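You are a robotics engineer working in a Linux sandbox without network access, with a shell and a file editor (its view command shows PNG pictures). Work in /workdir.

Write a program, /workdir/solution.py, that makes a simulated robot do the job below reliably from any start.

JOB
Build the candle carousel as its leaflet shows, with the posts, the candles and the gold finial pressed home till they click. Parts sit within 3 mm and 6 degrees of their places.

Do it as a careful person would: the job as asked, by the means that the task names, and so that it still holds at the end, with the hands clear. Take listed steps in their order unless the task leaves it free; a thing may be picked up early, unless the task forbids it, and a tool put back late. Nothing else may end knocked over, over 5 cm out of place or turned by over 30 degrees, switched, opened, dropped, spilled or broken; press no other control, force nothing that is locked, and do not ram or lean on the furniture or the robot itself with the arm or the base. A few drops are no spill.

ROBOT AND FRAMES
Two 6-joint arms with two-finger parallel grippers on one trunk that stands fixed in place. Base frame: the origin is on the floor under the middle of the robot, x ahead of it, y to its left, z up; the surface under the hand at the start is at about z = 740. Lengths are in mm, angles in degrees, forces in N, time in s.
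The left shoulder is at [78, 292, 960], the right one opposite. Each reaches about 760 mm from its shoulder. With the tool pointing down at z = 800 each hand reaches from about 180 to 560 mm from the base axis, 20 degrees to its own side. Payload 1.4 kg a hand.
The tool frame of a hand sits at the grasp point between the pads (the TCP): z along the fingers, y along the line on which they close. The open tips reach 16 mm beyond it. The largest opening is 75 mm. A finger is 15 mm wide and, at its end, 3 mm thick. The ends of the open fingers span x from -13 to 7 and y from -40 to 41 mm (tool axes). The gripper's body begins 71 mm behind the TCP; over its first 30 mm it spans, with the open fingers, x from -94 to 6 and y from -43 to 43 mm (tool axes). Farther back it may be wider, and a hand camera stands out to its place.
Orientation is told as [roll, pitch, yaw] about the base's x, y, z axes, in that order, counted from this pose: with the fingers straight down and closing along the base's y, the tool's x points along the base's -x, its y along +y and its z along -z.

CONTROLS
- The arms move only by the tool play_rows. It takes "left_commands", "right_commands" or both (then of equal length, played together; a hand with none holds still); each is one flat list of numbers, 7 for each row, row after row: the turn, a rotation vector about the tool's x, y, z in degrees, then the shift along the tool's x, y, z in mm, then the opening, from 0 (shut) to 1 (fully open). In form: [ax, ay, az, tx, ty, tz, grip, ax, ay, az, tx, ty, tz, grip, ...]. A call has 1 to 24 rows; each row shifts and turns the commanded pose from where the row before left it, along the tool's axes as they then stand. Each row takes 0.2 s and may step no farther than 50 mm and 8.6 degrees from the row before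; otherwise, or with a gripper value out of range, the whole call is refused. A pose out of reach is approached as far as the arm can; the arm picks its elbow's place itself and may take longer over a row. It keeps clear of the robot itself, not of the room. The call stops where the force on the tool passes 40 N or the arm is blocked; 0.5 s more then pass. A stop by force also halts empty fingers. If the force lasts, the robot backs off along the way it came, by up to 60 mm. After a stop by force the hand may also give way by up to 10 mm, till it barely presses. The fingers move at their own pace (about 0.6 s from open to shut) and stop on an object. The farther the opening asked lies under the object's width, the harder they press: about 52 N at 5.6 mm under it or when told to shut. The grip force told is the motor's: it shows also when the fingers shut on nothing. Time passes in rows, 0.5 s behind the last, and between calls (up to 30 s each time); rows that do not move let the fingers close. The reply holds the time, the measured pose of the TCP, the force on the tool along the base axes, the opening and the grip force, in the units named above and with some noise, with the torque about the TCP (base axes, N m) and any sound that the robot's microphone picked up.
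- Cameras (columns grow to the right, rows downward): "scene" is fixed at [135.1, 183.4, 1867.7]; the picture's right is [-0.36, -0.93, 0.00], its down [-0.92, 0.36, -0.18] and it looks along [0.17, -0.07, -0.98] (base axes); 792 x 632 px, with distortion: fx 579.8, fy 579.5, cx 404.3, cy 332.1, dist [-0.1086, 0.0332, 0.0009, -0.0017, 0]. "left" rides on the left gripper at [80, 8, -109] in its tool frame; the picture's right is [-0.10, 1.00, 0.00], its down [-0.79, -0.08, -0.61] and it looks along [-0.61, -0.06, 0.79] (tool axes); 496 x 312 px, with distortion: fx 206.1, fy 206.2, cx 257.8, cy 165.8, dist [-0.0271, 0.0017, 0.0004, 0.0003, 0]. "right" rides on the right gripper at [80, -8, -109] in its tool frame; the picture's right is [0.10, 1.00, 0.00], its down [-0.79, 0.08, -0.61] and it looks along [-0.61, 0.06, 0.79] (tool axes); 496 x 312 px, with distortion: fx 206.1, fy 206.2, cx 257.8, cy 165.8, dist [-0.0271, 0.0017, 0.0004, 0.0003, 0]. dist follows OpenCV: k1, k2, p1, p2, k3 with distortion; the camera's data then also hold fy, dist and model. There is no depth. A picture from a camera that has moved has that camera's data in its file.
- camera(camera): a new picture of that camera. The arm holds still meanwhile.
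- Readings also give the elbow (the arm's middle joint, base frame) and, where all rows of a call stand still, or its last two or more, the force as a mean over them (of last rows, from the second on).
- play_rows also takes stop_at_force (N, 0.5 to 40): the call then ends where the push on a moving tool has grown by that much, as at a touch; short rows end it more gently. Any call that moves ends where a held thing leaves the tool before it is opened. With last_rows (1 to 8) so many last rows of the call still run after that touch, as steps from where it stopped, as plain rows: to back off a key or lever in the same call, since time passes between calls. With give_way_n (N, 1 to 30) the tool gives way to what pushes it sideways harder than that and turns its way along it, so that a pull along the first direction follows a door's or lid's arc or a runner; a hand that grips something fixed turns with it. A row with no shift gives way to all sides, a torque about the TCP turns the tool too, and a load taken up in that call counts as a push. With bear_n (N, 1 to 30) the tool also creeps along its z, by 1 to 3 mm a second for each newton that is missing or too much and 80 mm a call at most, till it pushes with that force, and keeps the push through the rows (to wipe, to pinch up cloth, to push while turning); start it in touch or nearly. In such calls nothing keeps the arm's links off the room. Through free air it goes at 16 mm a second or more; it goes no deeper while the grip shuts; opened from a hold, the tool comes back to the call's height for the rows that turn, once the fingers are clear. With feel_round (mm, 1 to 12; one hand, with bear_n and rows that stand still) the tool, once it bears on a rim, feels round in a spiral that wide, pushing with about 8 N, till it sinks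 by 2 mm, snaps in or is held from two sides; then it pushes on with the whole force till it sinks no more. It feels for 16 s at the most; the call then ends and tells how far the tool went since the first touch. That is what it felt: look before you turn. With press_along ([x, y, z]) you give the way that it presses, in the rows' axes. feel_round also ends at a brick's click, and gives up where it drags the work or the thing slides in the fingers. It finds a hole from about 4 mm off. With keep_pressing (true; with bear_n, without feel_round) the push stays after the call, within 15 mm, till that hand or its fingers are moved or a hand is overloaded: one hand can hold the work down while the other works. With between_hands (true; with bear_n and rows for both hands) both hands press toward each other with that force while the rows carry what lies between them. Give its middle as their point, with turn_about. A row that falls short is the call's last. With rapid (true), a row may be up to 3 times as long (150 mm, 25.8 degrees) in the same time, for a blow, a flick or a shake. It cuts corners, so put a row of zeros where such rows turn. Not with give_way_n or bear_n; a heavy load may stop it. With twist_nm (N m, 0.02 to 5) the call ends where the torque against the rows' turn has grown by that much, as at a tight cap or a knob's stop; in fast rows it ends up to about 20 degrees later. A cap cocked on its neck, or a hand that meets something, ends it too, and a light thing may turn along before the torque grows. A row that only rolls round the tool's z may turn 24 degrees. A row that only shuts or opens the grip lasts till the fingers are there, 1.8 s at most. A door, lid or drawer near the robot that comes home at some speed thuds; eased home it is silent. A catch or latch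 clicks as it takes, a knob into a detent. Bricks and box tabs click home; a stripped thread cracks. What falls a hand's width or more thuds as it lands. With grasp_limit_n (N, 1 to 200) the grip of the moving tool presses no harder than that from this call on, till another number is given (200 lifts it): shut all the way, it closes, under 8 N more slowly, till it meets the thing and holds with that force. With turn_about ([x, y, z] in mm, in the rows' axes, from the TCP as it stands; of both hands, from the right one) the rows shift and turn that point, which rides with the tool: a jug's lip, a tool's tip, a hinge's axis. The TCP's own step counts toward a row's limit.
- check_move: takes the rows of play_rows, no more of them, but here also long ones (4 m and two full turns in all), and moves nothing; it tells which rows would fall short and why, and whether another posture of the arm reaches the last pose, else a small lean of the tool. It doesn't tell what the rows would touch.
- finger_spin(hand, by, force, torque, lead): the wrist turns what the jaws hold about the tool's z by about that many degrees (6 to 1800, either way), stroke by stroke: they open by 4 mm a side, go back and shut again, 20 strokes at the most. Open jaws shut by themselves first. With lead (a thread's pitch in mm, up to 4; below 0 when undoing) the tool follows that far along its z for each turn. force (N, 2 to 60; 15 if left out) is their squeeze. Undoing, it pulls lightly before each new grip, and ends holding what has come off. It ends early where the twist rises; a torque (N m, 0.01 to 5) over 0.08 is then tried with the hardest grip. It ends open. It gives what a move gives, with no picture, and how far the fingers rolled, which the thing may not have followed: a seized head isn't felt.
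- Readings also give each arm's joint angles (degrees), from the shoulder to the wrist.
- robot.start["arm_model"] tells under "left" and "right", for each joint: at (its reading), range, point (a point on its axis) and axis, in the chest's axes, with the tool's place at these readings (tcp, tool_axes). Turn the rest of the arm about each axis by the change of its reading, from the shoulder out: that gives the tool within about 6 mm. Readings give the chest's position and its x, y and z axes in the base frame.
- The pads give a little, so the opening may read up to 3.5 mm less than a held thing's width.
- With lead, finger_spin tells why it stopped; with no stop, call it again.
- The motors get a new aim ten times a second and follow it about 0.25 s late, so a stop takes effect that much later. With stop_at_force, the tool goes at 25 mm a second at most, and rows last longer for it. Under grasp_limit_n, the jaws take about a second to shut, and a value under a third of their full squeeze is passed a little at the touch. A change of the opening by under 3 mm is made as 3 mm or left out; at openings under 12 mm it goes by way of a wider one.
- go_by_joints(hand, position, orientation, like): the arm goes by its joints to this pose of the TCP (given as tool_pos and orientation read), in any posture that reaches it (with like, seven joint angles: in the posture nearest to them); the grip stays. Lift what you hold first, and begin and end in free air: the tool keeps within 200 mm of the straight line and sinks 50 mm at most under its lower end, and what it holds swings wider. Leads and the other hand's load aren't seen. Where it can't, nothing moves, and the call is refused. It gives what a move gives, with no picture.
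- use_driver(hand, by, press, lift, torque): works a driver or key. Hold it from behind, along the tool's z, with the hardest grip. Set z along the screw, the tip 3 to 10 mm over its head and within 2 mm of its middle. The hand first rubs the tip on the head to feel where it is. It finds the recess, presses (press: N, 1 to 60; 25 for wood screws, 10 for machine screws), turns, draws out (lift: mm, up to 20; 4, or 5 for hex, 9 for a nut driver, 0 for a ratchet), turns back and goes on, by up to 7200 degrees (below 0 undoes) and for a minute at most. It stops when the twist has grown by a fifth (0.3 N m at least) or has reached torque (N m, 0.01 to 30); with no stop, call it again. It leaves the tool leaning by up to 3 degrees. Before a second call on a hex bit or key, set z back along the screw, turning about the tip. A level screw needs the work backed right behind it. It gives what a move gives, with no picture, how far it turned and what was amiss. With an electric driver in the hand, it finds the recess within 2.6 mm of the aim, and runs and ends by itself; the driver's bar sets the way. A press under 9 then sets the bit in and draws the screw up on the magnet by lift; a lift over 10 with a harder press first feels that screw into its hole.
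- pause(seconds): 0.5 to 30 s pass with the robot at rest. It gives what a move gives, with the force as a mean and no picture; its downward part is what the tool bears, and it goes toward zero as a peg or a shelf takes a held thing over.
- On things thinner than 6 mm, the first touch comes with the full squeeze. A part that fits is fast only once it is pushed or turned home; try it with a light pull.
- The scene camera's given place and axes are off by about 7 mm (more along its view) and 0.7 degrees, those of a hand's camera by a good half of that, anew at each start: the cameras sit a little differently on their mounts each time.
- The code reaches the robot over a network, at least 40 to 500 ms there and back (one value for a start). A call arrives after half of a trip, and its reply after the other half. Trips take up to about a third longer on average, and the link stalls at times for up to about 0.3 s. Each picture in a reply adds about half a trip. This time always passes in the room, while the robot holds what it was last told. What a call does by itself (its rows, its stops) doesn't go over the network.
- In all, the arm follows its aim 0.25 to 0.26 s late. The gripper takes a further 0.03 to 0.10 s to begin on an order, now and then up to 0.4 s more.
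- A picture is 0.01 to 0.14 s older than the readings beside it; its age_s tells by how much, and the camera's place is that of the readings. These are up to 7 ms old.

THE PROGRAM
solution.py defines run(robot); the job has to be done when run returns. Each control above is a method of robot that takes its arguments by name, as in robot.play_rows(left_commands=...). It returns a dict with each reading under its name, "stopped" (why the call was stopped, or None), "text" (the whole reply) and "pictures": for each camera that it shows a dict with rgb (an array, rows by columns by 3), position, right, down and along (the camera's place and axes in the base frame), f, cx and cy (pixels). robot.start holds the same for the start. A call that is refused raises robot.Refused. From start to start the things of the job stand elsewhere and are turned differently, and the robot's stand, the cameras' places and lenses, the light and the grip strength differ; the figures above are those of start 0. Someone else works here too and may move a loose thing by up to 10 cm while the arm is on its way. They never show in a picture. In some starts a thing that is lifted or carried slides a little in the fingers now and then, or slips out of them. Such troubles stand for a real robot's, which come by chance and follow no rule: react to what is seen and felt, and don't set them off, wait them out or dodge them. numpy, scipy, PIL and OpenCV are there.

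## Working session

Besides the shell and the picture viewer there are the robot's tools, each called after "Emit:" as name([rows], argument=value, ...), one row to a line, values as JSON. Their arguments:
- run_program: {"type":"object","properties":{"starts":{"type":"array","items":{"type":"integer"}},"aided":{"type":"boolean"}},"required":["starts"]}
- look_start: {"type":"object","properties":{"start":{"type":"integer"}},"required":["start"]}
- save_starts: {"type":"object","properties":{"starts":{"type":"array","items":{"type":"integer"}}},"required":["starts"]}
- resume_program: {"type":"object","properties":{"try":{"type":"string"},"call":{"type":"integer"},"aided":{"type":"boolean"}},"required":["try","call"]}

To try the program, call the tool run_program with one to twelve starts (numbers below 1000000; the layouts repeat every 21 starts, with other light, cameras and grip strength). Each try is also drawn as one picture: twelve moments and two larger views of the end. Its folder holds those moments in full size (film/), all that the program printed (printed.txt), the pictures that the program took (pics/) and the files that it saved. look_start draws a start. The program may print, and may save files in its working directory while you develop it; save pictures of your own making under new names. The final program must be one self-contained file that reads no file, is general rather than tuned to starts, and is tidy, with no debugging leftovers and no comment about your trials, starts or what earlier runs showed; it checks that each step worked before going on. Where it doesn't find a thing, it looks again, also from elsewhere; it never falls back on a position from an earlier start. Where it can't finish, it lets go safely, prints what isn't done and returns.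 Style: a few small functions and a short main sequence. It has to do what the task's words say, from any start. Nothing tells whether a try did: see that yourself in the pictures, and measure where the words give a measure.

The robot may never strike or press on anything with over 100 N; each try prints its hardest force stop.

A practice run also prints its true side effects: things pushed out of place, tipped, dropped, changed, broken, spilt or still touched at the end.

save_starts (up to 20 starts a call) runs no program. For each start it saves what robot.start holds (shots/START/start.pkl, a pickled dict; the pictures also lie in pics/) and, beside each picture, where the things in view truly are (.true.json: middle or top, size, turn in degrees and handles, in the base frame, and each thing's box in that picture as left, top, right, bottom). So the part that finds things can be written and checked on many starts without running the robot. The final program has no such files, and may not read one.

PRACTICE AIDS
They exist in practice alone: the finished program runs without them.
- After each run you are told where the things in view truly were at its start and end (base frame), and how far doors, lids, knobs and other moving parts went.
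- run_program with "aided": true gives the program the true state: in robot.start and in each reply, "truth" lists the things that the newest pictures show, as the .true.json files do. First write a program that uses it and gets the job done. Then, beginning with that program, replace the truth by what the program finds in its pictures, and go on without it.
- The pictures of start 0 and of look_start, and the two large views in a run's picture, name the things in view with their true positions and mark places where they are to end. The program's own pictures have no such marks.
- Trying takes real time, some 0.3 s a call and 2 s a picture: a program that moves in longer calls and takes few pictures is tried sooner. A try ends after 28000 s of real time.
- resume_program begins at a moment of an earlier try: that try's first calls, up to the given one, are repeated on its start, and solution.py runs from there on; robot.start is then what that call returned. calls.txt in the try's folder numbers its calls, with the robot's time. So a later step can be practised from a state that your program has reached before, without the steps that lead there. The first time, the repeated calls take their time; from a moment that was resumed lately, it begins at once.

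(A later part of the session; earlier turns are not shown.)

View /workdir/v/s.png

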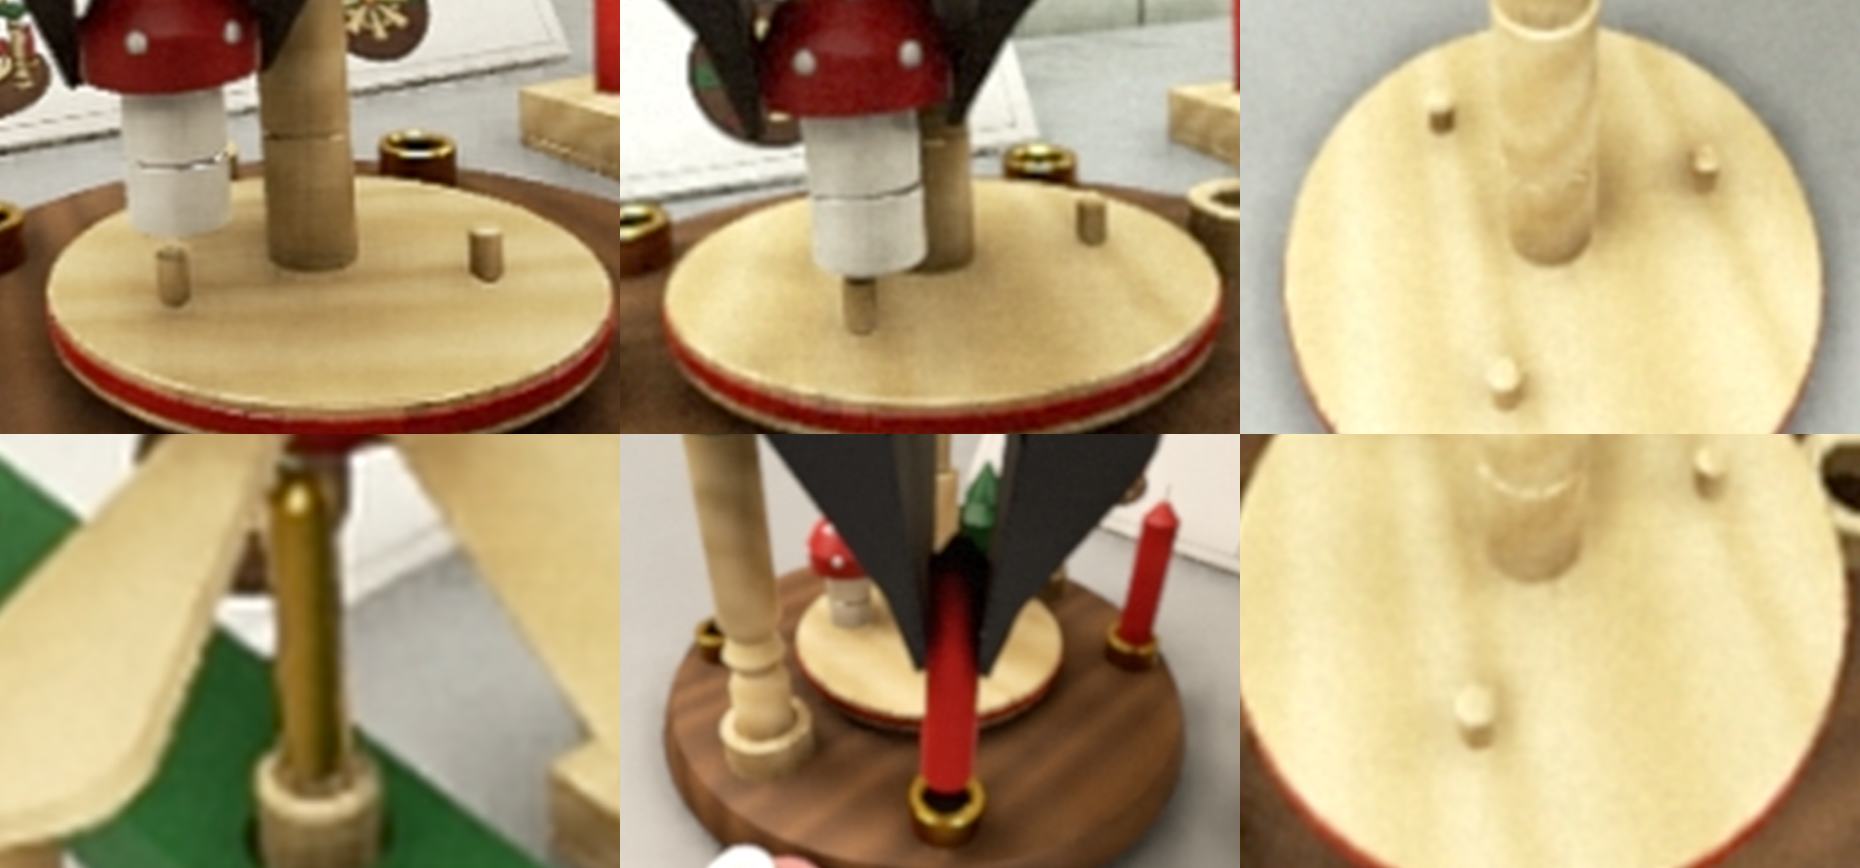

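```bash
cd /workdir && wc -l src/*.py x/*.py
```

```text
    74 src/a_geom.py
   102 src/b_shape.py
    65 src/c_parts.py
   150 src/d_vision.py
    57 src/e_fit.py
    63 src/f_kin.py
   192 src/g_world.py
   129 src/h_arm.py
   110 src/i_room.py
   175 src/j_plan.py
   141 src/k_find.py
   142 src/l_shop.py
   317 src/m_work.py
     1 x/_truth.py
    30 x/aid.py
    31 x/col.py
    21 x/d1.py
    11 x/d2.py
    13 x/d3.py
    47 x/dev.py
     4 x/ed.py
    11 x/f1.py
    15 x/f2.py
   115 x/fit0.py
    13 x/h1.py
    58 x/lib0.py
    22 x/m1.py
    28 x/m2.py
    29 x/m3.py
    21 x/m4.py
    26 x/m5.py
    22 x/m6.py
    56 x/m7.py
    23 x/m8.py
    12 x/m9.py
    50 x/mock.py
     5 x/p1.py
     7 x/p2.py
    16 x/p3.py
    30 x/q1.py
    22 x/q2.py
    11 x/q3.py
    11 x/q4.py
    37 x/r1.py
    17 x/r2.py
    37 x/r3.py
    82 x/r4.py
    18 x/r5.py
     5 x/r6.py
    10 x/r7.py
    28 x/s0.py
     9 x/s1.py
    19 x/s2.py
    12 x/s3.py
    10 x/s4.py
    27 x/s5.py
    10 x/s6.py
    20 x/s7.py
    21 x/show.py
    22 x/show2.py
    12 x/t1.py
  2874 total
```

```bash
cd /workdir && cat src/a_geom.py src/b_shape.py src/c_parts.py
```

```text
from collections import namedtuple
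from functools import cached_property, lru_cache
from itertools import product

import cv2
import numpy as np
from scipy.ndimage import gaussian_filter, gaussian_filter1d, maximum_filter
from scipy.sparse.csgraph import dijkstra
from scipy.spatial import ConvexHull, cKDTree

TABLE = 740.0
UP = np.array([0.0, 0.0, 1.0])
DEG = np.pi / 180


# ---------------------------------------------------------------- poses

def turn(vector):
    return cv2.Rodrigues(np.array(vector, float))[0]


def turn_of(R):
    sine = np.array([R[2, 1] - R[1, 2], R[0, 2] - R[2, 0], R[1, 0] - R[0, 1]]) / 2
    return cv2.Rodrigues(np.ascontiguousarray(R))[0].ravel() if np.trace(R) < 2.999 else sine * (1 + sine @ sine / 6)


def rx(a):
    return turn([a, 0, 0])


def ry(a):
    return turn([0, a, 0])


def rz(a):
    return turn([0, 0, a])


def pose(p, R=np.eye(3)):
    T = np.eye(4)
    T[:3, :3], T[:3, 3] = R, p
    return T


def inv(T):
    return pose(-T[:3, :3].T @ T[:3, 3], T[:3, :3].T)


def carry(T, points):
    return np.asarray(points) @ T[:3, :3].T + T[:3, 3]


def nudged(T, v):
    """T shifted by v[:3] and turned about its origin by v[3:], both along the parent's axes."""
    return pose(T[:3, 3] + v[:3], turn(v[3:]) @ T[:3, :3])


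def gap(A, B):
    """The nudge that takes pose A to pose B."""
    return np.r_[B[:3, 3] - A[:3, 3], turn_of(B[:3, :3] @ A[:3, :3].T)]


def lifted(T, height):
    return pose(T[:3, 3] + height * UP, T[:3, :3])


def unit(v):
    return v / (np.linalg.norm(v, axis=-1, keepdims=True) + 1e-12)


def swing(a, b):
    """The smallest rotation that takes direction a to direction b."""
    axis = np.cross(a, b)
    return turn(unit(axis) * np.arctan2(np.linalg.norm(axis), a @ b))


# ---------------------------------------------------------------- shapes

RED, GREEN, WALNUT, PINE, BRASS, BLACK, HOLE, PALE, PLAIN = range(9)


class Shape:
    """Turned bodies (x, y, profile of (r, z, paint)) and convex bodies (corners, paint).

    A profile runs from below, round the outside, to the top. PLAIN surfaces hide what lies
    behind them, but their own outline is not looked for."""

    def __init__(self, lathes=(), hulls=()):
        self.cones = np.array([(x, y, *a[:2], *b[:2], a[2]) for x, y, profile in lathes
                               for a, b in zip(profile, profile[1:])], float).reshape(-1, 7)
        self.hulls, rims = [], []
        for corners, paint in hulls:
            hull = ConvexHull(np.array(corners, float))
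            self.hulls.append((np.unique(hull.equations.round(5), axis=0), paint))
            for face, corner_ids in enumerate(hull.simplices):
                for k in range(3):
                    flat = hull.equations[face, :3] @ hull.equations[hull.neighbors[face, k], :3] > 0.9999
                    if not flat and paint != PLAIN:
                        a, b, c = hull.points[np.roll(corner_ids, -k - 1)]
                        rims.append(np.r_[a, b, c, hull.equations[face, :3], paint])
        self.rims = np.array(rims).reshape(-1, 13)
        ring = np.array([(1, 0), (0, 1), (-1, 0), (0, -1)])
        self.extent = np.vstack([np.c_[c[:2] + c[k] * ring, np.full(4, c[k + 1])] for c in self.cones for k in (2, 4)]
                                + [np.array(corners, float) for corners, _ in hulls])
        self.middle = (self.extent.min(0) + self.extent.max(0)) / 2
        self.radius = np.linalg.norm(self.extent - self.middle, axis=1).max()

    @cached_property
    def skin(self):
        """Points that cover the surface, a few mm apart."""
        points = [np.c_[np.array(around(int(1.5 * r) + 1, r)) + (x, y), np.full(int(1.5 * r) + 1, z)]
                  for x, y, r0, z0, r1, z1, _ in self.cones
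                  for r, z in np.linspace((r0, z0), (r1, z1), int(np.hypot(r1 - r0, z1 - z0) / 5) + 2)]
        for a, b, c in self.rims[:, :9].reshape(-1, 3, 3):
            for share in np.linspace(0, 1, int(np.linalg.norm(c - (a + b) / 2) / 5) + 2):
                points.append(c + share * (np.linspace(a, b, int(np.linalg.norm(b - a) / 5) + 2) - c))
        points = np.vstack(points)
        return points[np.unique((points / 4).round(), axis=0, return_index=True)[1]]

    def cast(self, eye, rays):
        """For unit rays from the eye: distance to the first surface, its paint and its normal."""
        far, paint, normal = np.full(len(rays), np.inf), np.full(len(rays), -1), np.zeros((len(rays), 3))
        if len(self.cones):
            x, y, r0, z0, r1, z1, paints = self.cones.T
            rise = np.where(abs(z1 - z0) < 0.01, 0.01, z1 - z0)
            slope = (r1 - r0) / rise
            ox, oy, r, dr = eye[0] - x, eye[1] - y, r0 + slope * (eye[2] - z0), slope * rays[:, 2:]
            a = 1 - rays[:, 2:] ** 2 - dr * dr
            b = ox * rays[:, :1] + oy * rays[:, 1:2] - r * dr
            root = b * b - a * (ox * ox + oy * oy - r * r)
            t = (-b - np.sign(rise) * np.sqrt(abs(root))) / np.where(a == 0, 1e-12, a)
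            along = (eye[2] + t * rays[:, 2:] - z0) / rise
            t[(root < 0) | (t < 0) | (along < 0) | (along > 1)] = np.inf
            k, far = t.argmin(1), t.min(1)
            hit = np.isfinite(far)
            k = k[hit]
            outward = unit(eye[:2] + far[hit, None] * rays[hit, :2] - self.cones[k, :2])
            paint[hit], normal[hit] = paints[k], unit(np.c_[outward * rise[k, None], (r0 - r1)[k]])
        for planes, hull_paint in self.hulls:
            rate = rays @ planes[:, :3].T
            t = -(planes[:, :3] @ eye + planes[:, 3]) / np.where(rate == 0, 1e-12, rate)
            enter = np.where(rate < 0, t, -np.inf)
            near = enter.max(1)
            hit = (near > 0) & (near < np.where(rate >= 0, t, np.inf).min(1)) & (near < far - 0.05)
            far[hit], paint[hit], normal[hit] = near[hit], hull_paint, planes[enter[hit].argmax(1), :3]
        return far, paint, normal

    def borders(self, eye, step):
        """Points on the borders of the surfaces that face the eye: place, tangent, inward direction."""
        found = [np.zeros((0, 9))]
        for x, y, r0, z0, r1, z1, paint in self.cones:
            if paint == PLAIN:
                continue
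            dr, dz = r1 - r0, z1 - z0
            distance, bearing = np.hypot(eye[0] - x, eye[1] - y), np.arctan2(eye[1] - y, eye[0] - x)
            for r, z, way in ((r0, z0, 1), (r1, z1, -1)):
                a = np.linspace(0, 2 * np.pi, max(8, int(2 * np.pi * r / step)) if r > 0 else 0, endpoint=False)
                a = a[dz * (distance * np.cos(a - bearing) - r) - dr * (eye[2] - z) > 0]
                c, s, one = np.cos(a), np.sin(a), np.ones(len(a))
                found.append(np.c_[x + r * c, y + r * s, z * one, -s, c, 0 * one, way * np.c_[dr * c, dr * s, dz * one]])
            grazing = (r0 + dr / dz * (eye[2] - z0)) / distance if dz > 0 else 1
            count = round(np.hypot(dr, dz) / step)
            if abs(grazing) < 1 and count:
                t = (np.arange(count)[:, None] + 0.5) / count
                for side in (-1, 1):
                    c, s = np.cos(bearing + side * np.arccos(grazing)), np.sin(bearing + side * np.arccos(grazing))
                    line = np.array([dr * c, dr * s, dz])
                    found.append(np.c_[[x + r0 * c, y + r0 * s, z0] + t * line,
                                       np.tile(np.r_[line, -c, -s, 0], (count, 1))])
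        for a, b, c, normal in self.rims[:, :12].reshape(-1, 4, 3):
            count = round(np.linalg.norm(b - a) / step)
            if normal @ (eye - a) > 0 and count:
                t = (np.arange(count)[:, None] + 0.5) / count
                found.append(np.c_[a + t * (b - a), np.tile(np.r_[b - a, c - a], (count, 1))])
        found = np.vstack(found)
        return found[:, :3], unit(found[:, 3:6]), unit(found[:, 6:])


def box(xs, ys, zs):
    return [(x, y, z) for x in xs for y in ys for z in zs]


def around(count, radius):
    return [(radius * np.cos(a), radius * np.sin(a)) for a in np.arange(count) * 2 * np.pi / count]


def blade(angle):
    corners = [(r, side * half, face) for r, half in ((11, 3.6), (68, 12.6)) for side in (-1, 1) for face in (-1, 1)]
    return (corners @ rx(24 * DEG).T + 8.2 * UP) @ rz(angle).T, PINE


SOCKETS = [(78, 0), (-78, 0)]
CUPS = [(58, 62), (58, -62), (-58, 62), (-58, -62)]
PEGS = around(3, 33.2)
SLOTS = [(x, y) for x in (-60, 0, 60) for y in (-30, 30)]

SHAPES = {
    "base": Shape(
        [(0, 0, [(104.2, 0, WALNUT), (105.9, 3, WALNUT), (106.1, 8, WALNUT), (103.3, 14, WALNUT), (100.4, 18, WALNUT),
                 (11.9, 18, PLAIN), (11.9, 22.6, BRASS), (2.5, 22.6, PLAIN), (2.5, 52, PLAIN), (0, 57, PLAIN)])]
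        + [(x, y, [(14, 18, PINE), (14, 31, PINE), (9.05, 31, PLAIN), (9.05, 18, PLAIN)]) for x, y in SOCKETS]
        + [(x, y, [(10.75, 18, PLAIN), (10.75, 28.5, BRASS), (7.2, 28.5, PLAIN), (7.2, 18, PLAIN)]) for x, y in CUPS]),
    "turntable": Shape(
        [(0, 0, [(0, 0, PLAIN), (53.3, 0, RED), (53.3, 6, PINE), (8.8, 6, PINE), (8.8, 72.6, PINE), (5.9, 72.6, PINE),
                 (5.9, 145, PINE), (3.2, 145, BRASS), (3.2, 177, BRASS), (2.2, 178.3, BRASS), (0, 178.3, PLAIN)])]
        + [(x, y, [(2.6, 6, PINE), (2.6, 15.2, PLAIN), (0, 16.5, PLAIN)]) for x, y in PEGS]),
    "toadstool": Shape([(0, 0, [(0, 0, PLAIN), (9.45, 0, PALE), (9.45, 26.2, RED), (15.5, 26.2, RED), (15.5, 35.5, RED),
                                (11.5, 42.9, RED), (3.6, 46, RED), (0, 46, PLAIN)])]),
    "tree": Shape([(0, 0, [(0, 0, PLAIN), (9.45, 0, WALNUT), (9.45, 12.9, GREEN), (15.5, 12.9, GREEN), (15.5, 23.5, GREEN),
                           (9.1, 30.3, GREEN), (13, 30.3, GREEN), (13, 39.8, GREEN), (6.2, 46.6, GREEN),
                           (9.1, 46.6, GREEN), (1.1, 62, GREEN), (0, 62, PLAIN)])]),
    "post": Shape([(0, 0, [(0, 0, PLAIN), (9, 0, PINE), (9, 28.9, PINE), (6.4, 34.4, PINE), (9.1, 40.5, PINE),
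                           (6.5, 46.7, PINE), (9, 53, PINE), (9, 109.9, GREEN), (9, 115.8, PINE), (9, 130, PINE),
                           (4, 130, PINE), (4, 145, PINE), (3, 146, PINE), (0, 146, PLAIN)])]),
    "candle": Shape([(0, 0, [(0, 0, RED), (6.95, 0, RED), (6.95, 59.4, RED), (1.9, 66, PLAIN), (0, 66, PLAIN)])]),
    "bridge": Shape([(x, 0, [(r, 13.6, HOLE), (0, 13.6, PLAIN)]) for x, r in ((-78, 4.8), (0, 7), (78, 4.8))],
                    [(box((-96, 96), (-14, 14), (0, 13.5)), GREEN)]),
    "fan": Shape([(0, 0, [(0, 0, RED), (14.4, 0, RED), (14.4, 24, RED), (3.6, 24, PLAIN), (3.6, 5, PLAIN)])],
                 [blade(k * np.pi / 4) for k in range(8)]),
    "finial": Shape([(0, 0, [(0, 10, PLAIN), (3.7, 10, PLAIN), (3.7, 0, BRASS), (9.2, 0, BRASS), (9.2, 12, BRASS),
                             (10.2, 13, BRASS), (10.8, 15.7, BRASS), (10.6, 20.6, BRASS), (7.1, 24.4, BRASS),
                             (2.5, 28.7, BRASS), (1, 34.2, BRASS), (0, 34.2, PLAIN)])]),
    "block": Shape(hulls=[(box((-85, 85), (-51.8, 51.8), (0, 22.8)), PINE)]),
}


@lru_cache(200)
def hand_shape(side, opening):
    """The gripper, in the tool's frame."""
    sign = 1 if side == "left" else -1
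    tip = [(5.5, 0, 15), (5.5, 3, 15), (-4, 0, 14), (-4, 2, 14)]
    knee = [(5.5, 0, -14), (5.5, 6.8, -14), (-25, 0, -14), (-25, 2, -14)]
    shin = [(5.5, 0, -50), (5.5, 22.3, -50), (-51, 0, -50), (-51, 8, -50)]
    root = [(5.5, 0, -63), (5.5, 24, -54), (5.5, 25, -63), (-60, 0, -63), (-60, 10, -63)]
    hulls = [(np.array(corners) * [1, way, 1] + [0, way * opening / 2, 0], paint) for way in (-1, 1)
             for corners, paint in ((tip + knee, BLACK), (knee + shin, BLACK), (shin + root, PLAIN),
                                    (box((-94, 5.5), (0, 25), (-71, -63)), PLAIN))]
    hulls.append((box((-94, 5.5), (sign * (opening / 2 - 35), sign * opening / 2), (-76, -64)), PLAIN))
    hulls.append((box((-94, 6), (-43, 43), (-101, -74)), PLAIN))
    hulls.append((box((-75, -13), (-31, 31), (-190, -101)), PLAIN))
    return Shape(hulls=hulls)
```

```bash
cd /workdir && cat src/d_vision.py src/e_fit.py src/f_kin.py
```

```text
# ---------------------------------------------------------------- pictures

def ramp(x, low, high):
    return np.clip((x - low) / (high - low), 0, 1)


def stated_pose(data):
    left, _, right = np.linalg.svd(np.array([data["right"], data["down"], data["along"]]).T)
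    return pose(data["position"], left @ right)


class Picture:
    """A picture, balanced on the grey table, with a map for each paint of how well the pixels match it.

    tints holds the table's colour in this camera's earlier pictures."""

    def __init__(self, data, tints):
        self.focal = np.array([data["f"], data.get("fy", data["f"])])
        self.centre = np.array([data["cx"], data["cy"]])
        self.lens = np.array(data.get("dist", np.zeros(5)), float)
        self.stated = stated_pose(data)
        self.size = np.array(data["rgb"].shape[1::-1])
        rgb = data["rgb"].astype(np.float32)
        grey = self.table_grey(rgb)
        tints.append(grey / grey[1])
        self.rgb = rgb / np.float32(grey[1] * np.median(tints, axis=0))
        hue, sat, val = cv2.split(cv2.cvtColor(self.rgb, cv2.COLOR_RGB2HSV))
        hue = (hue + 60) % 360 - 60
        yellow = ramp(hue, 27, 32) * ramp(hue, 68, 55) * ramp(val, 0.05, 0.16)
        self.paints = np.array([
            ramp(hue, -22, -12) * ramp(hue, 20, 12) * ramp(sat, 0.3, 0.55) * ramp(val, 0.05, 0.18),
            ramp(hue, 60, 90) * ramp(hue, 175, 155) * ramp(sat, 0.12, 0.28) * ramp(val * sat, 0.02, 0.06),
            ramp(hue, 10, 18) * ramp(hue, 35, 30) * ramp(sat, 0.2, 0.42) * ramp(val, 1.15, 0.95) * ramp(val, 0.04, 0.1),
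            yellow * ramp(sat + 0.25 * np.minimum(val, 1), 0.35, 0.5) * ramp(sat + 0.4 * val, 1.2, 1.05),
            yellow * ramp(sat + 0.4 * val, 0.7, 0.98),
            ramp(val, 0.5, 0.25) * ramp(val * sat, 0.16, 0.07),
            ramp(val, 1.0, 0.0),
            ramp(sat, 0.3, 0.15) * ramp(val, 0.3, 0.55),
        ], np.float32)

    def table_grey(self, rgb):
        spots = np.mgrid[200:660:10, -500:600:10, TABLE:TABLE + 1].reshape(3, -1).T
        spots = carry(inv(self.stated), spots)
        pixels = self.project(spots[spots[:, 2] > 30])
        pixels = pixels[self.inside(pixels)].astype(int)
        for colours in (rgb[pixels[:, 1], pixels[:, 0]], rgb.reshape(-1, 3)[::7]):
            grey = colours[(colours.max(1) > 85) & (np.ptp(colours, axis=1) < 0.24 * colours.max(1))]
            if len(grey) > 60:
                return np.median(grey, axis=0)
        return np.float32([170, 170, 170])

    def project(self, points):
        """Pixels of points that are given in the camera's frame."""
        x, y = (points[:, :2] / np.maximum(points[:, 2:], 1)).T
        k1, k2, p1, p2, _ = self.lens
        r = np.minimum(x * x + y * y, 4)
        scale = 1 + k1 * r + k2 * r * r
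        return np.c_[x * scale + 2 * p1 * x * y + p2 * (r + 2 * x * x),
                     y * scale + 2 * p2 * x * y + p1 * (r + 2 * y * y)] * self.focal + self.centre

    def rays(self, pixels):
        flat = (np.array(pixels, float).reshape(-1, 1, 2) - self.centre) / self.focal
        flat = cv2.undistortPoints(flat, np.eye(3), self.lens).reshape(-1, 2)
        return unit(np.c_[flat, np.ones(len(flat))])

    def inside(self, pixels, margin=1):
        return ((pixels >= margin) & (pixels <= self.size - 1 - margin)).all(-1)


def look_up(image, pixels, how=cv2.INTER_LINEAR):
    pixels = pixels.astype(np.float32)
    return cv2.remap(image, pixels[..., 0], pixels[..., 1], how, borderMode=cv2.BORDER_REPLICATE)


def first_hit(bodies, rays):
    """Distance, paint and normal of what rays from the camera meet among (shape, pose in the camera)."""
    far, paint, normal = np.full(len(rays), np.inf), np.full(len(rays), -1), np.zeros((len(rays), 3))
    for shape, T in bodies:
        middle = carry(T, shape.middle)
        near = np.flatnonzero(middle @ middle - np.maximum(rays @ middle, 0) ** 2 < shape.radius ** 2)
        if len(near):
            t, p, n = shape.cast(inv(T)[:3, 3], rays[near] @ T[:3, :3])
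            hit = t < far[near]
            far[near[hit]], paint[near[hit]], normal[near[hit]] = t[hit], p[hit], n[hit] @ T[:3, :3].T
    return far, paint, normal


class Outline:
    """The edges that a shape at pose T in the camera should show among the other bodies."""

    def __init__(self, picture, shape, T, others=(), up=None, spacing=2.5):
        step = spacing * np.linalg.norm(carry(T, shape.middle)) / picture.focal[0]
        points, tangents, inward = shape.borders(inv(T)[:3, 3], step)
        seen = carry(T, points)
        keep = picture.inside(picture.project(seen), 3) & (seen[:, 2] > 15)
        points, seen = points[keep], seen[keep]
        tangents, inward = tangents[keep] @ T[:3, :3].T, inward[keep] @ T[:3, :3].T
        rays, distance = unit(seen), np.linalg.norm(seen, axis=1)
        out = unit(np.cross(rays, tangents))
        out *= -np.sign((out * inward).sum(1, keepdims=True)) / picture.focal[0]
        far, paint, normal = first_hit([(shape, T)], unit(rays - 0.1 * out))
        _, beyond, beyond_normal = first_hit([(shape, T), *others], unit(rays + 0.1 * out))
        shade = (beyond_normal - normal) @ (T[:3, 2] if up is None else up)
        keep = (abs(far - distance) < 3) & (paint != PLAIN) & ((beyond != paint) | (shade > 0.7))
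        for side in (-1.5, 2.5):
            keep &= first_hit(others, unit(rays + side * out))[0] > distance - 1
        self.points, self.shaded = points[keep], (beyond == paint)[keep]
        self.paint = np.where(self.shaded, HOLE, paint[keep])
        self.pixels = picture.project(seen[keep])
        along = unit(picture.project((seen + 0.1 * tangents)[keep]) - self.pixels)
        across = np.c_[along[:, 1], -along[:, 0]]
        self.normals = across * np.sign((across * (picture.project((seen + distance[:, None] * out)[keep])
                                                   - self.pixels)).sum(1, keepdims=True))

    def contrast(self, picture, pixels, reach):
        """How much better the picture matches each edge's paint just inside these pixels than outside."""
        result = np.zeros(pixels.shape[:2], np.float32)
        for paint in np.unique(self.paint):
            ours = self.paint == paint
            offset = reach * self.normals[ours, None]
            image = -picture.rgb[..., 1] if paint == HOLE else picture.paints[paint]
            step = look_up(image, pixels[ours] - offset) - look_up(image, pixels[ours] + offset)
            result[ours] = np.clip(step * (4 if paint == HOLE else 1.5), -1, 1)
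        return result

    def candidates(self, picture, reach, count=4):
        """For each edge point the likeliest edges along its normal: offsets in pixels, and qualities."""
        offsets = np.arange(-reach - 1.5, reach + 1.6, 0.25)
        lines = self.pixels[:, None] + offsets[:, None] * self.normals[:, None]
        aside = np.c_[self.normals[:, 1], -self.normals[:, 0]][:, None]
        colours = sum(look_up(picture.rgb, lines + k * aside, cv2.INTER_CUBIC) for k in (-0.7, 0, 0.7)) / 3
        slope = 4 * np.linalg.norm(gaussian_filter1d(colours, 1.5, axis=1, order=1), axis=2)
        before, here, after = slope[:, :-2], slope[:, 1:-1], slope[:, 2:]
        light = 0.25 + 0.75 * colours[:, 1:-1].max(2)
        quality = ((here > before) & (here >= after)) * ramp(here / light, 0.04, 0.17) \
            * np.maximum(self.contrast(picture, lines[:, 1:-1], 1.3), 0)
        exact = offsets[1:-1] + 0.125 * (before - after) / np.minimum(before - 2 * here + after, -1e-9)
        best = np.argsort(-quality, axis=1)[:, :count]
        quality = np.take_along_axis(quality, best, 1)
        return np.where(quality > 0, np.take_along_axis(exact, best, 1), 0), quality

    def rates(self, picture, T):
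        """Pixels that each edge point moves along its normal per unit of nudge to T."""
        arms = self.points @ T[:3, :3].T
        seen = arms + T[:3, 3]
        shift = np.array([((picture.project(seen + 0.1 * axis) - picture.project(seen)) * self.normals).sum(1) * 10
                          for axis in np.eye(3)]).T
        return np.c_[shift, np.cross(arms, shift)]


def slide_to_match(picture, outline, T, spread):
    """T, changed within its spread so that the whole outline matches the picture best; and how well it does."""
    arm = outline.points.mean(0) @ T[:3, :3].T
    here = picture.project((T[:3, 3] + arm)[None])[0]
    moves = np.array([picture.project((T[:3, 3] + arm + v[:3] + np.cross(v[3:], arm))[None])[0] - here
                      for v in np.eye(6) * 1e-3]).T * 1e3
    in_picture = moves @ spread @ moves.T + np.eye(2) * 0.5
    reach = np.minimum(3.5 * np.sqrt(np.diag(in_picture)), 70).astype(int)
    stride = 1 if reach.prod() < 400 else 2
    shifts = np.mgrid[-reach[0]:reach[0] + 1:stride, -reach[1]:reach[1] + 1:stride].reshape(2, -1).T
    cost = (shifts @ np.linalg.inv(in_picture) * shifts).sum(1)
    shifts, cost = shifts[cost < 14], cost[cost < 14]
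    match = outline.contrast(picture, outline.pixels[:, None] + shifts, 2.0).mean(0)
    best = shifts[np.argmax(match - 0.008 * cost)]
    return nudged(T, spread @ moves.T @ np.linalg.solve(in_picture, best) * (reach.max() > 3)), match.max()


def fit_outline(picture, shape, expected, spread, others=(), up=None):
    """Fits a shape that is expected at a pose in the camera, with this covariance, to the picture's edges.

    Gives None if too little is in view; else the pose, the edges' information matrix and gradient at that
    pose, and the share of the expected edges that was found."""
    outline = Outline(picture, shape, expected, others, up, 4.0)
    if len(outline.points) < 8:
        return None
    T = slide_to_match(picture, outline, expected, spread)[0]
    prior = np.linalg.inv(spread + np.diag([1e-3] * 3 + [1e-7] * 3))
    rates = outline.rates(picture, expected)
    doubt = np.sqrt(np.percentile((rates @ spread * rates).sum(1), 80))
    for reach, widths in ((9, (4, 3, 2.2)), (5, (2.2, 1.6, 1.2)), (3, (1.2, 0.9, 0.7)), (2, (0.6, 0.5, 0.45))):
        if widths[0] > max(2 * doubt, 1.3):
            continue
        outline = Outline(picture, shape, T, others, up)
        if len(outline.points) < 12:
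            return None
        offsets, quality = outline.candidates(picture, reach)
        rates = np.c_[outline.rates(picture, T), ~outline.shaded]
        off, step = np.r_[gap(expected, T), 0], np.zeros(7)
        stiffness = np.diag([0.0] * 6 + [1 / EDGE_BIAS ** 2])
        stiffness[:6, :6] = prior
        for width in np.repeat(widths, 2):
            belief = quality * np.exp(-0.5 * ((offsets - (rates @ step)[:, None]) / width) ** 2)
            belief /= belief.sum(1, keepdims=True) + 0.25
            weight = 1 / (max(width, EDGE_NOISE) ** 2 * (1 + belief.sum() / EDGE_COUNT))
            information = weight * (rates.T * belief.sum(1)) @ rates
            pull = weight * rates.T @ (belief * offsets).sum(1)
            step = np.linalg.solve(information + stiffness, pull - stiffness @ off)
        T = nudged(T, step[:6])
    pull -= information[:, :6] @ step[:6]
    share = information[:6, 6] / (information[6, 6] + stiffness[6, 6])
    found = (belief.sum(1) > 0.4).mean()
    return T, information[:6, :6] - np.outer(share, information[6, :6]), pull[:6] - share * pull[6], found


EDGE_NOISE, EDGE_BIAS, EDGE_COUNT = 0.45, 0.2, 60


# ---------------------------------------------------------------- the arms' geometry

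SIDES = ("left", "right")
SHOULDERS = {"left": np.array([60.0, 300, 960]), "right": np.array([60.0, -300, 960])}
WRIST_TO_TCP = np.array([44, 0, 166.3])
DOWNWARD = np.diag([-1.0, 1, -1])
JOINT_RANGE = np.array([[-148, -88, -66, -178, -88, -118], [148, 118, 85, -2, 88, 118]]) * DEG
BACKLASH = np.array([0.16, 0.02, 0, 0, 0.06, 0.03]) * DEG
FRICTION = np.array([0.22, 0.8, 0.45, 0.38, 0.38, 0.45]) * DEG
STIFFNESS = np.array([80, 80, 80, 12, 10, 10]) * 1000.0


def forward(q):
    """The tool's pose from the shoulder at these joint angles."""
    plane, pitch = rz(q[0]), ry(q[1] + q[2] + q[3])
    wrist = plane @ ([20, 0, 0] + ry(q[1])[:, 2] * 264 + ry(q[1] + q[2]) @ [245, 0, 60] - pitch[:, 2] * 74)
    R = plane @ pitch @ rx(q[4]) @ rz(q[5]) @ DOWNWARD
    return pose(wrist + R @ WRIST_TO_TCP, R)


def inverse(T):
    """Joint angles for a pose from the shoulder; the elbow is straight where that lies too far."""
    wrist = T[:3, 3] - T[:3, :3] @ WRIST_TO_TCP
    bearing = np.arctan2(wrist[1], wrist[0])
    M = rz(-bearing) @ T[:3, :3] @ DOWNWARD
    pitch = np.arctan2(M[0, 2], M[2, 2])
    x, z = np.hypot(*wrist[:2]) - 20 + 74 * np.sin(pitch), wrist[2] + 74 * np.cos(pitch)
    span, forearm = np.hypot(x, z), np.hypot(245, 60)
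    upper = np.arctan2(x, z) - np.arccos(np.clip((264 ** 2 + span ** 2 - forearm ** 2) / (528 * span), -1, 1))
    elbow = np.arctan2(60, 245) - np.arctan2(z - 264 * np.cos(upper), x - 264 * np.sin(upper)) - upper
    return np.array([bearing, upper, elbow, pitch - upper - elbow, -np.arcsin(np.clip(M[1, 2], -1, 1)),
                     np.arctan2(M[1, 0], M[1, 1])])


def deflection(q, force, point):
    """How far the joints' aim must lead for the tool to exert a force at a point of its frame."""
    places = [carry(forward(q + step), point) for step in np.eye(6) * 1e-4]
    return (places - carry(forward(q), point)) @ force * 1e4 / STIFFNESS


def leverage(q):
    """How far ahead of each joint the weight beyond it hangs, in metres."""
    elbow = 0.264 * np.sin(q[1])
    forearm = 0.245 * np.cos(q[1] + q[2]) + 0.06 * np.sin(q[1] + q[2])
    hand = -0.18 * np.sin(q[1] + q[2] + q[3]) * np.cos(q[4])
    return np.array([0, 3.4 * elbow + 2.2 * forearm + 1.4 * hand, 2.2 * forearm + 1.4 * hand, 1.4 * hand, 0, 0])


def facing(yaw, tilt):
    """The tool's axes with the fingers leaning forward from straight down by tilt, toward yaw."""
    return rz(yaw) @ ry(-tilt) @ DOWNWARD


def stride(p, q):
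    """About how far the hand goes between two sets of joint angles, in mm."""
    return np.linalg.norm((q - p) * [450, 450, 400, 280, 250, 250], axis=-1)


def tool_reading(reply, side):
    roll, pitch, yaw = np.array(reply[side + "_orientation"]) * DEG
    return pose(reply[side + "_tool_pos"] - SHOULDERS[side], rz(yaw) @ ry(pitch) @ rx(roll) @ DOWNWARD)
```

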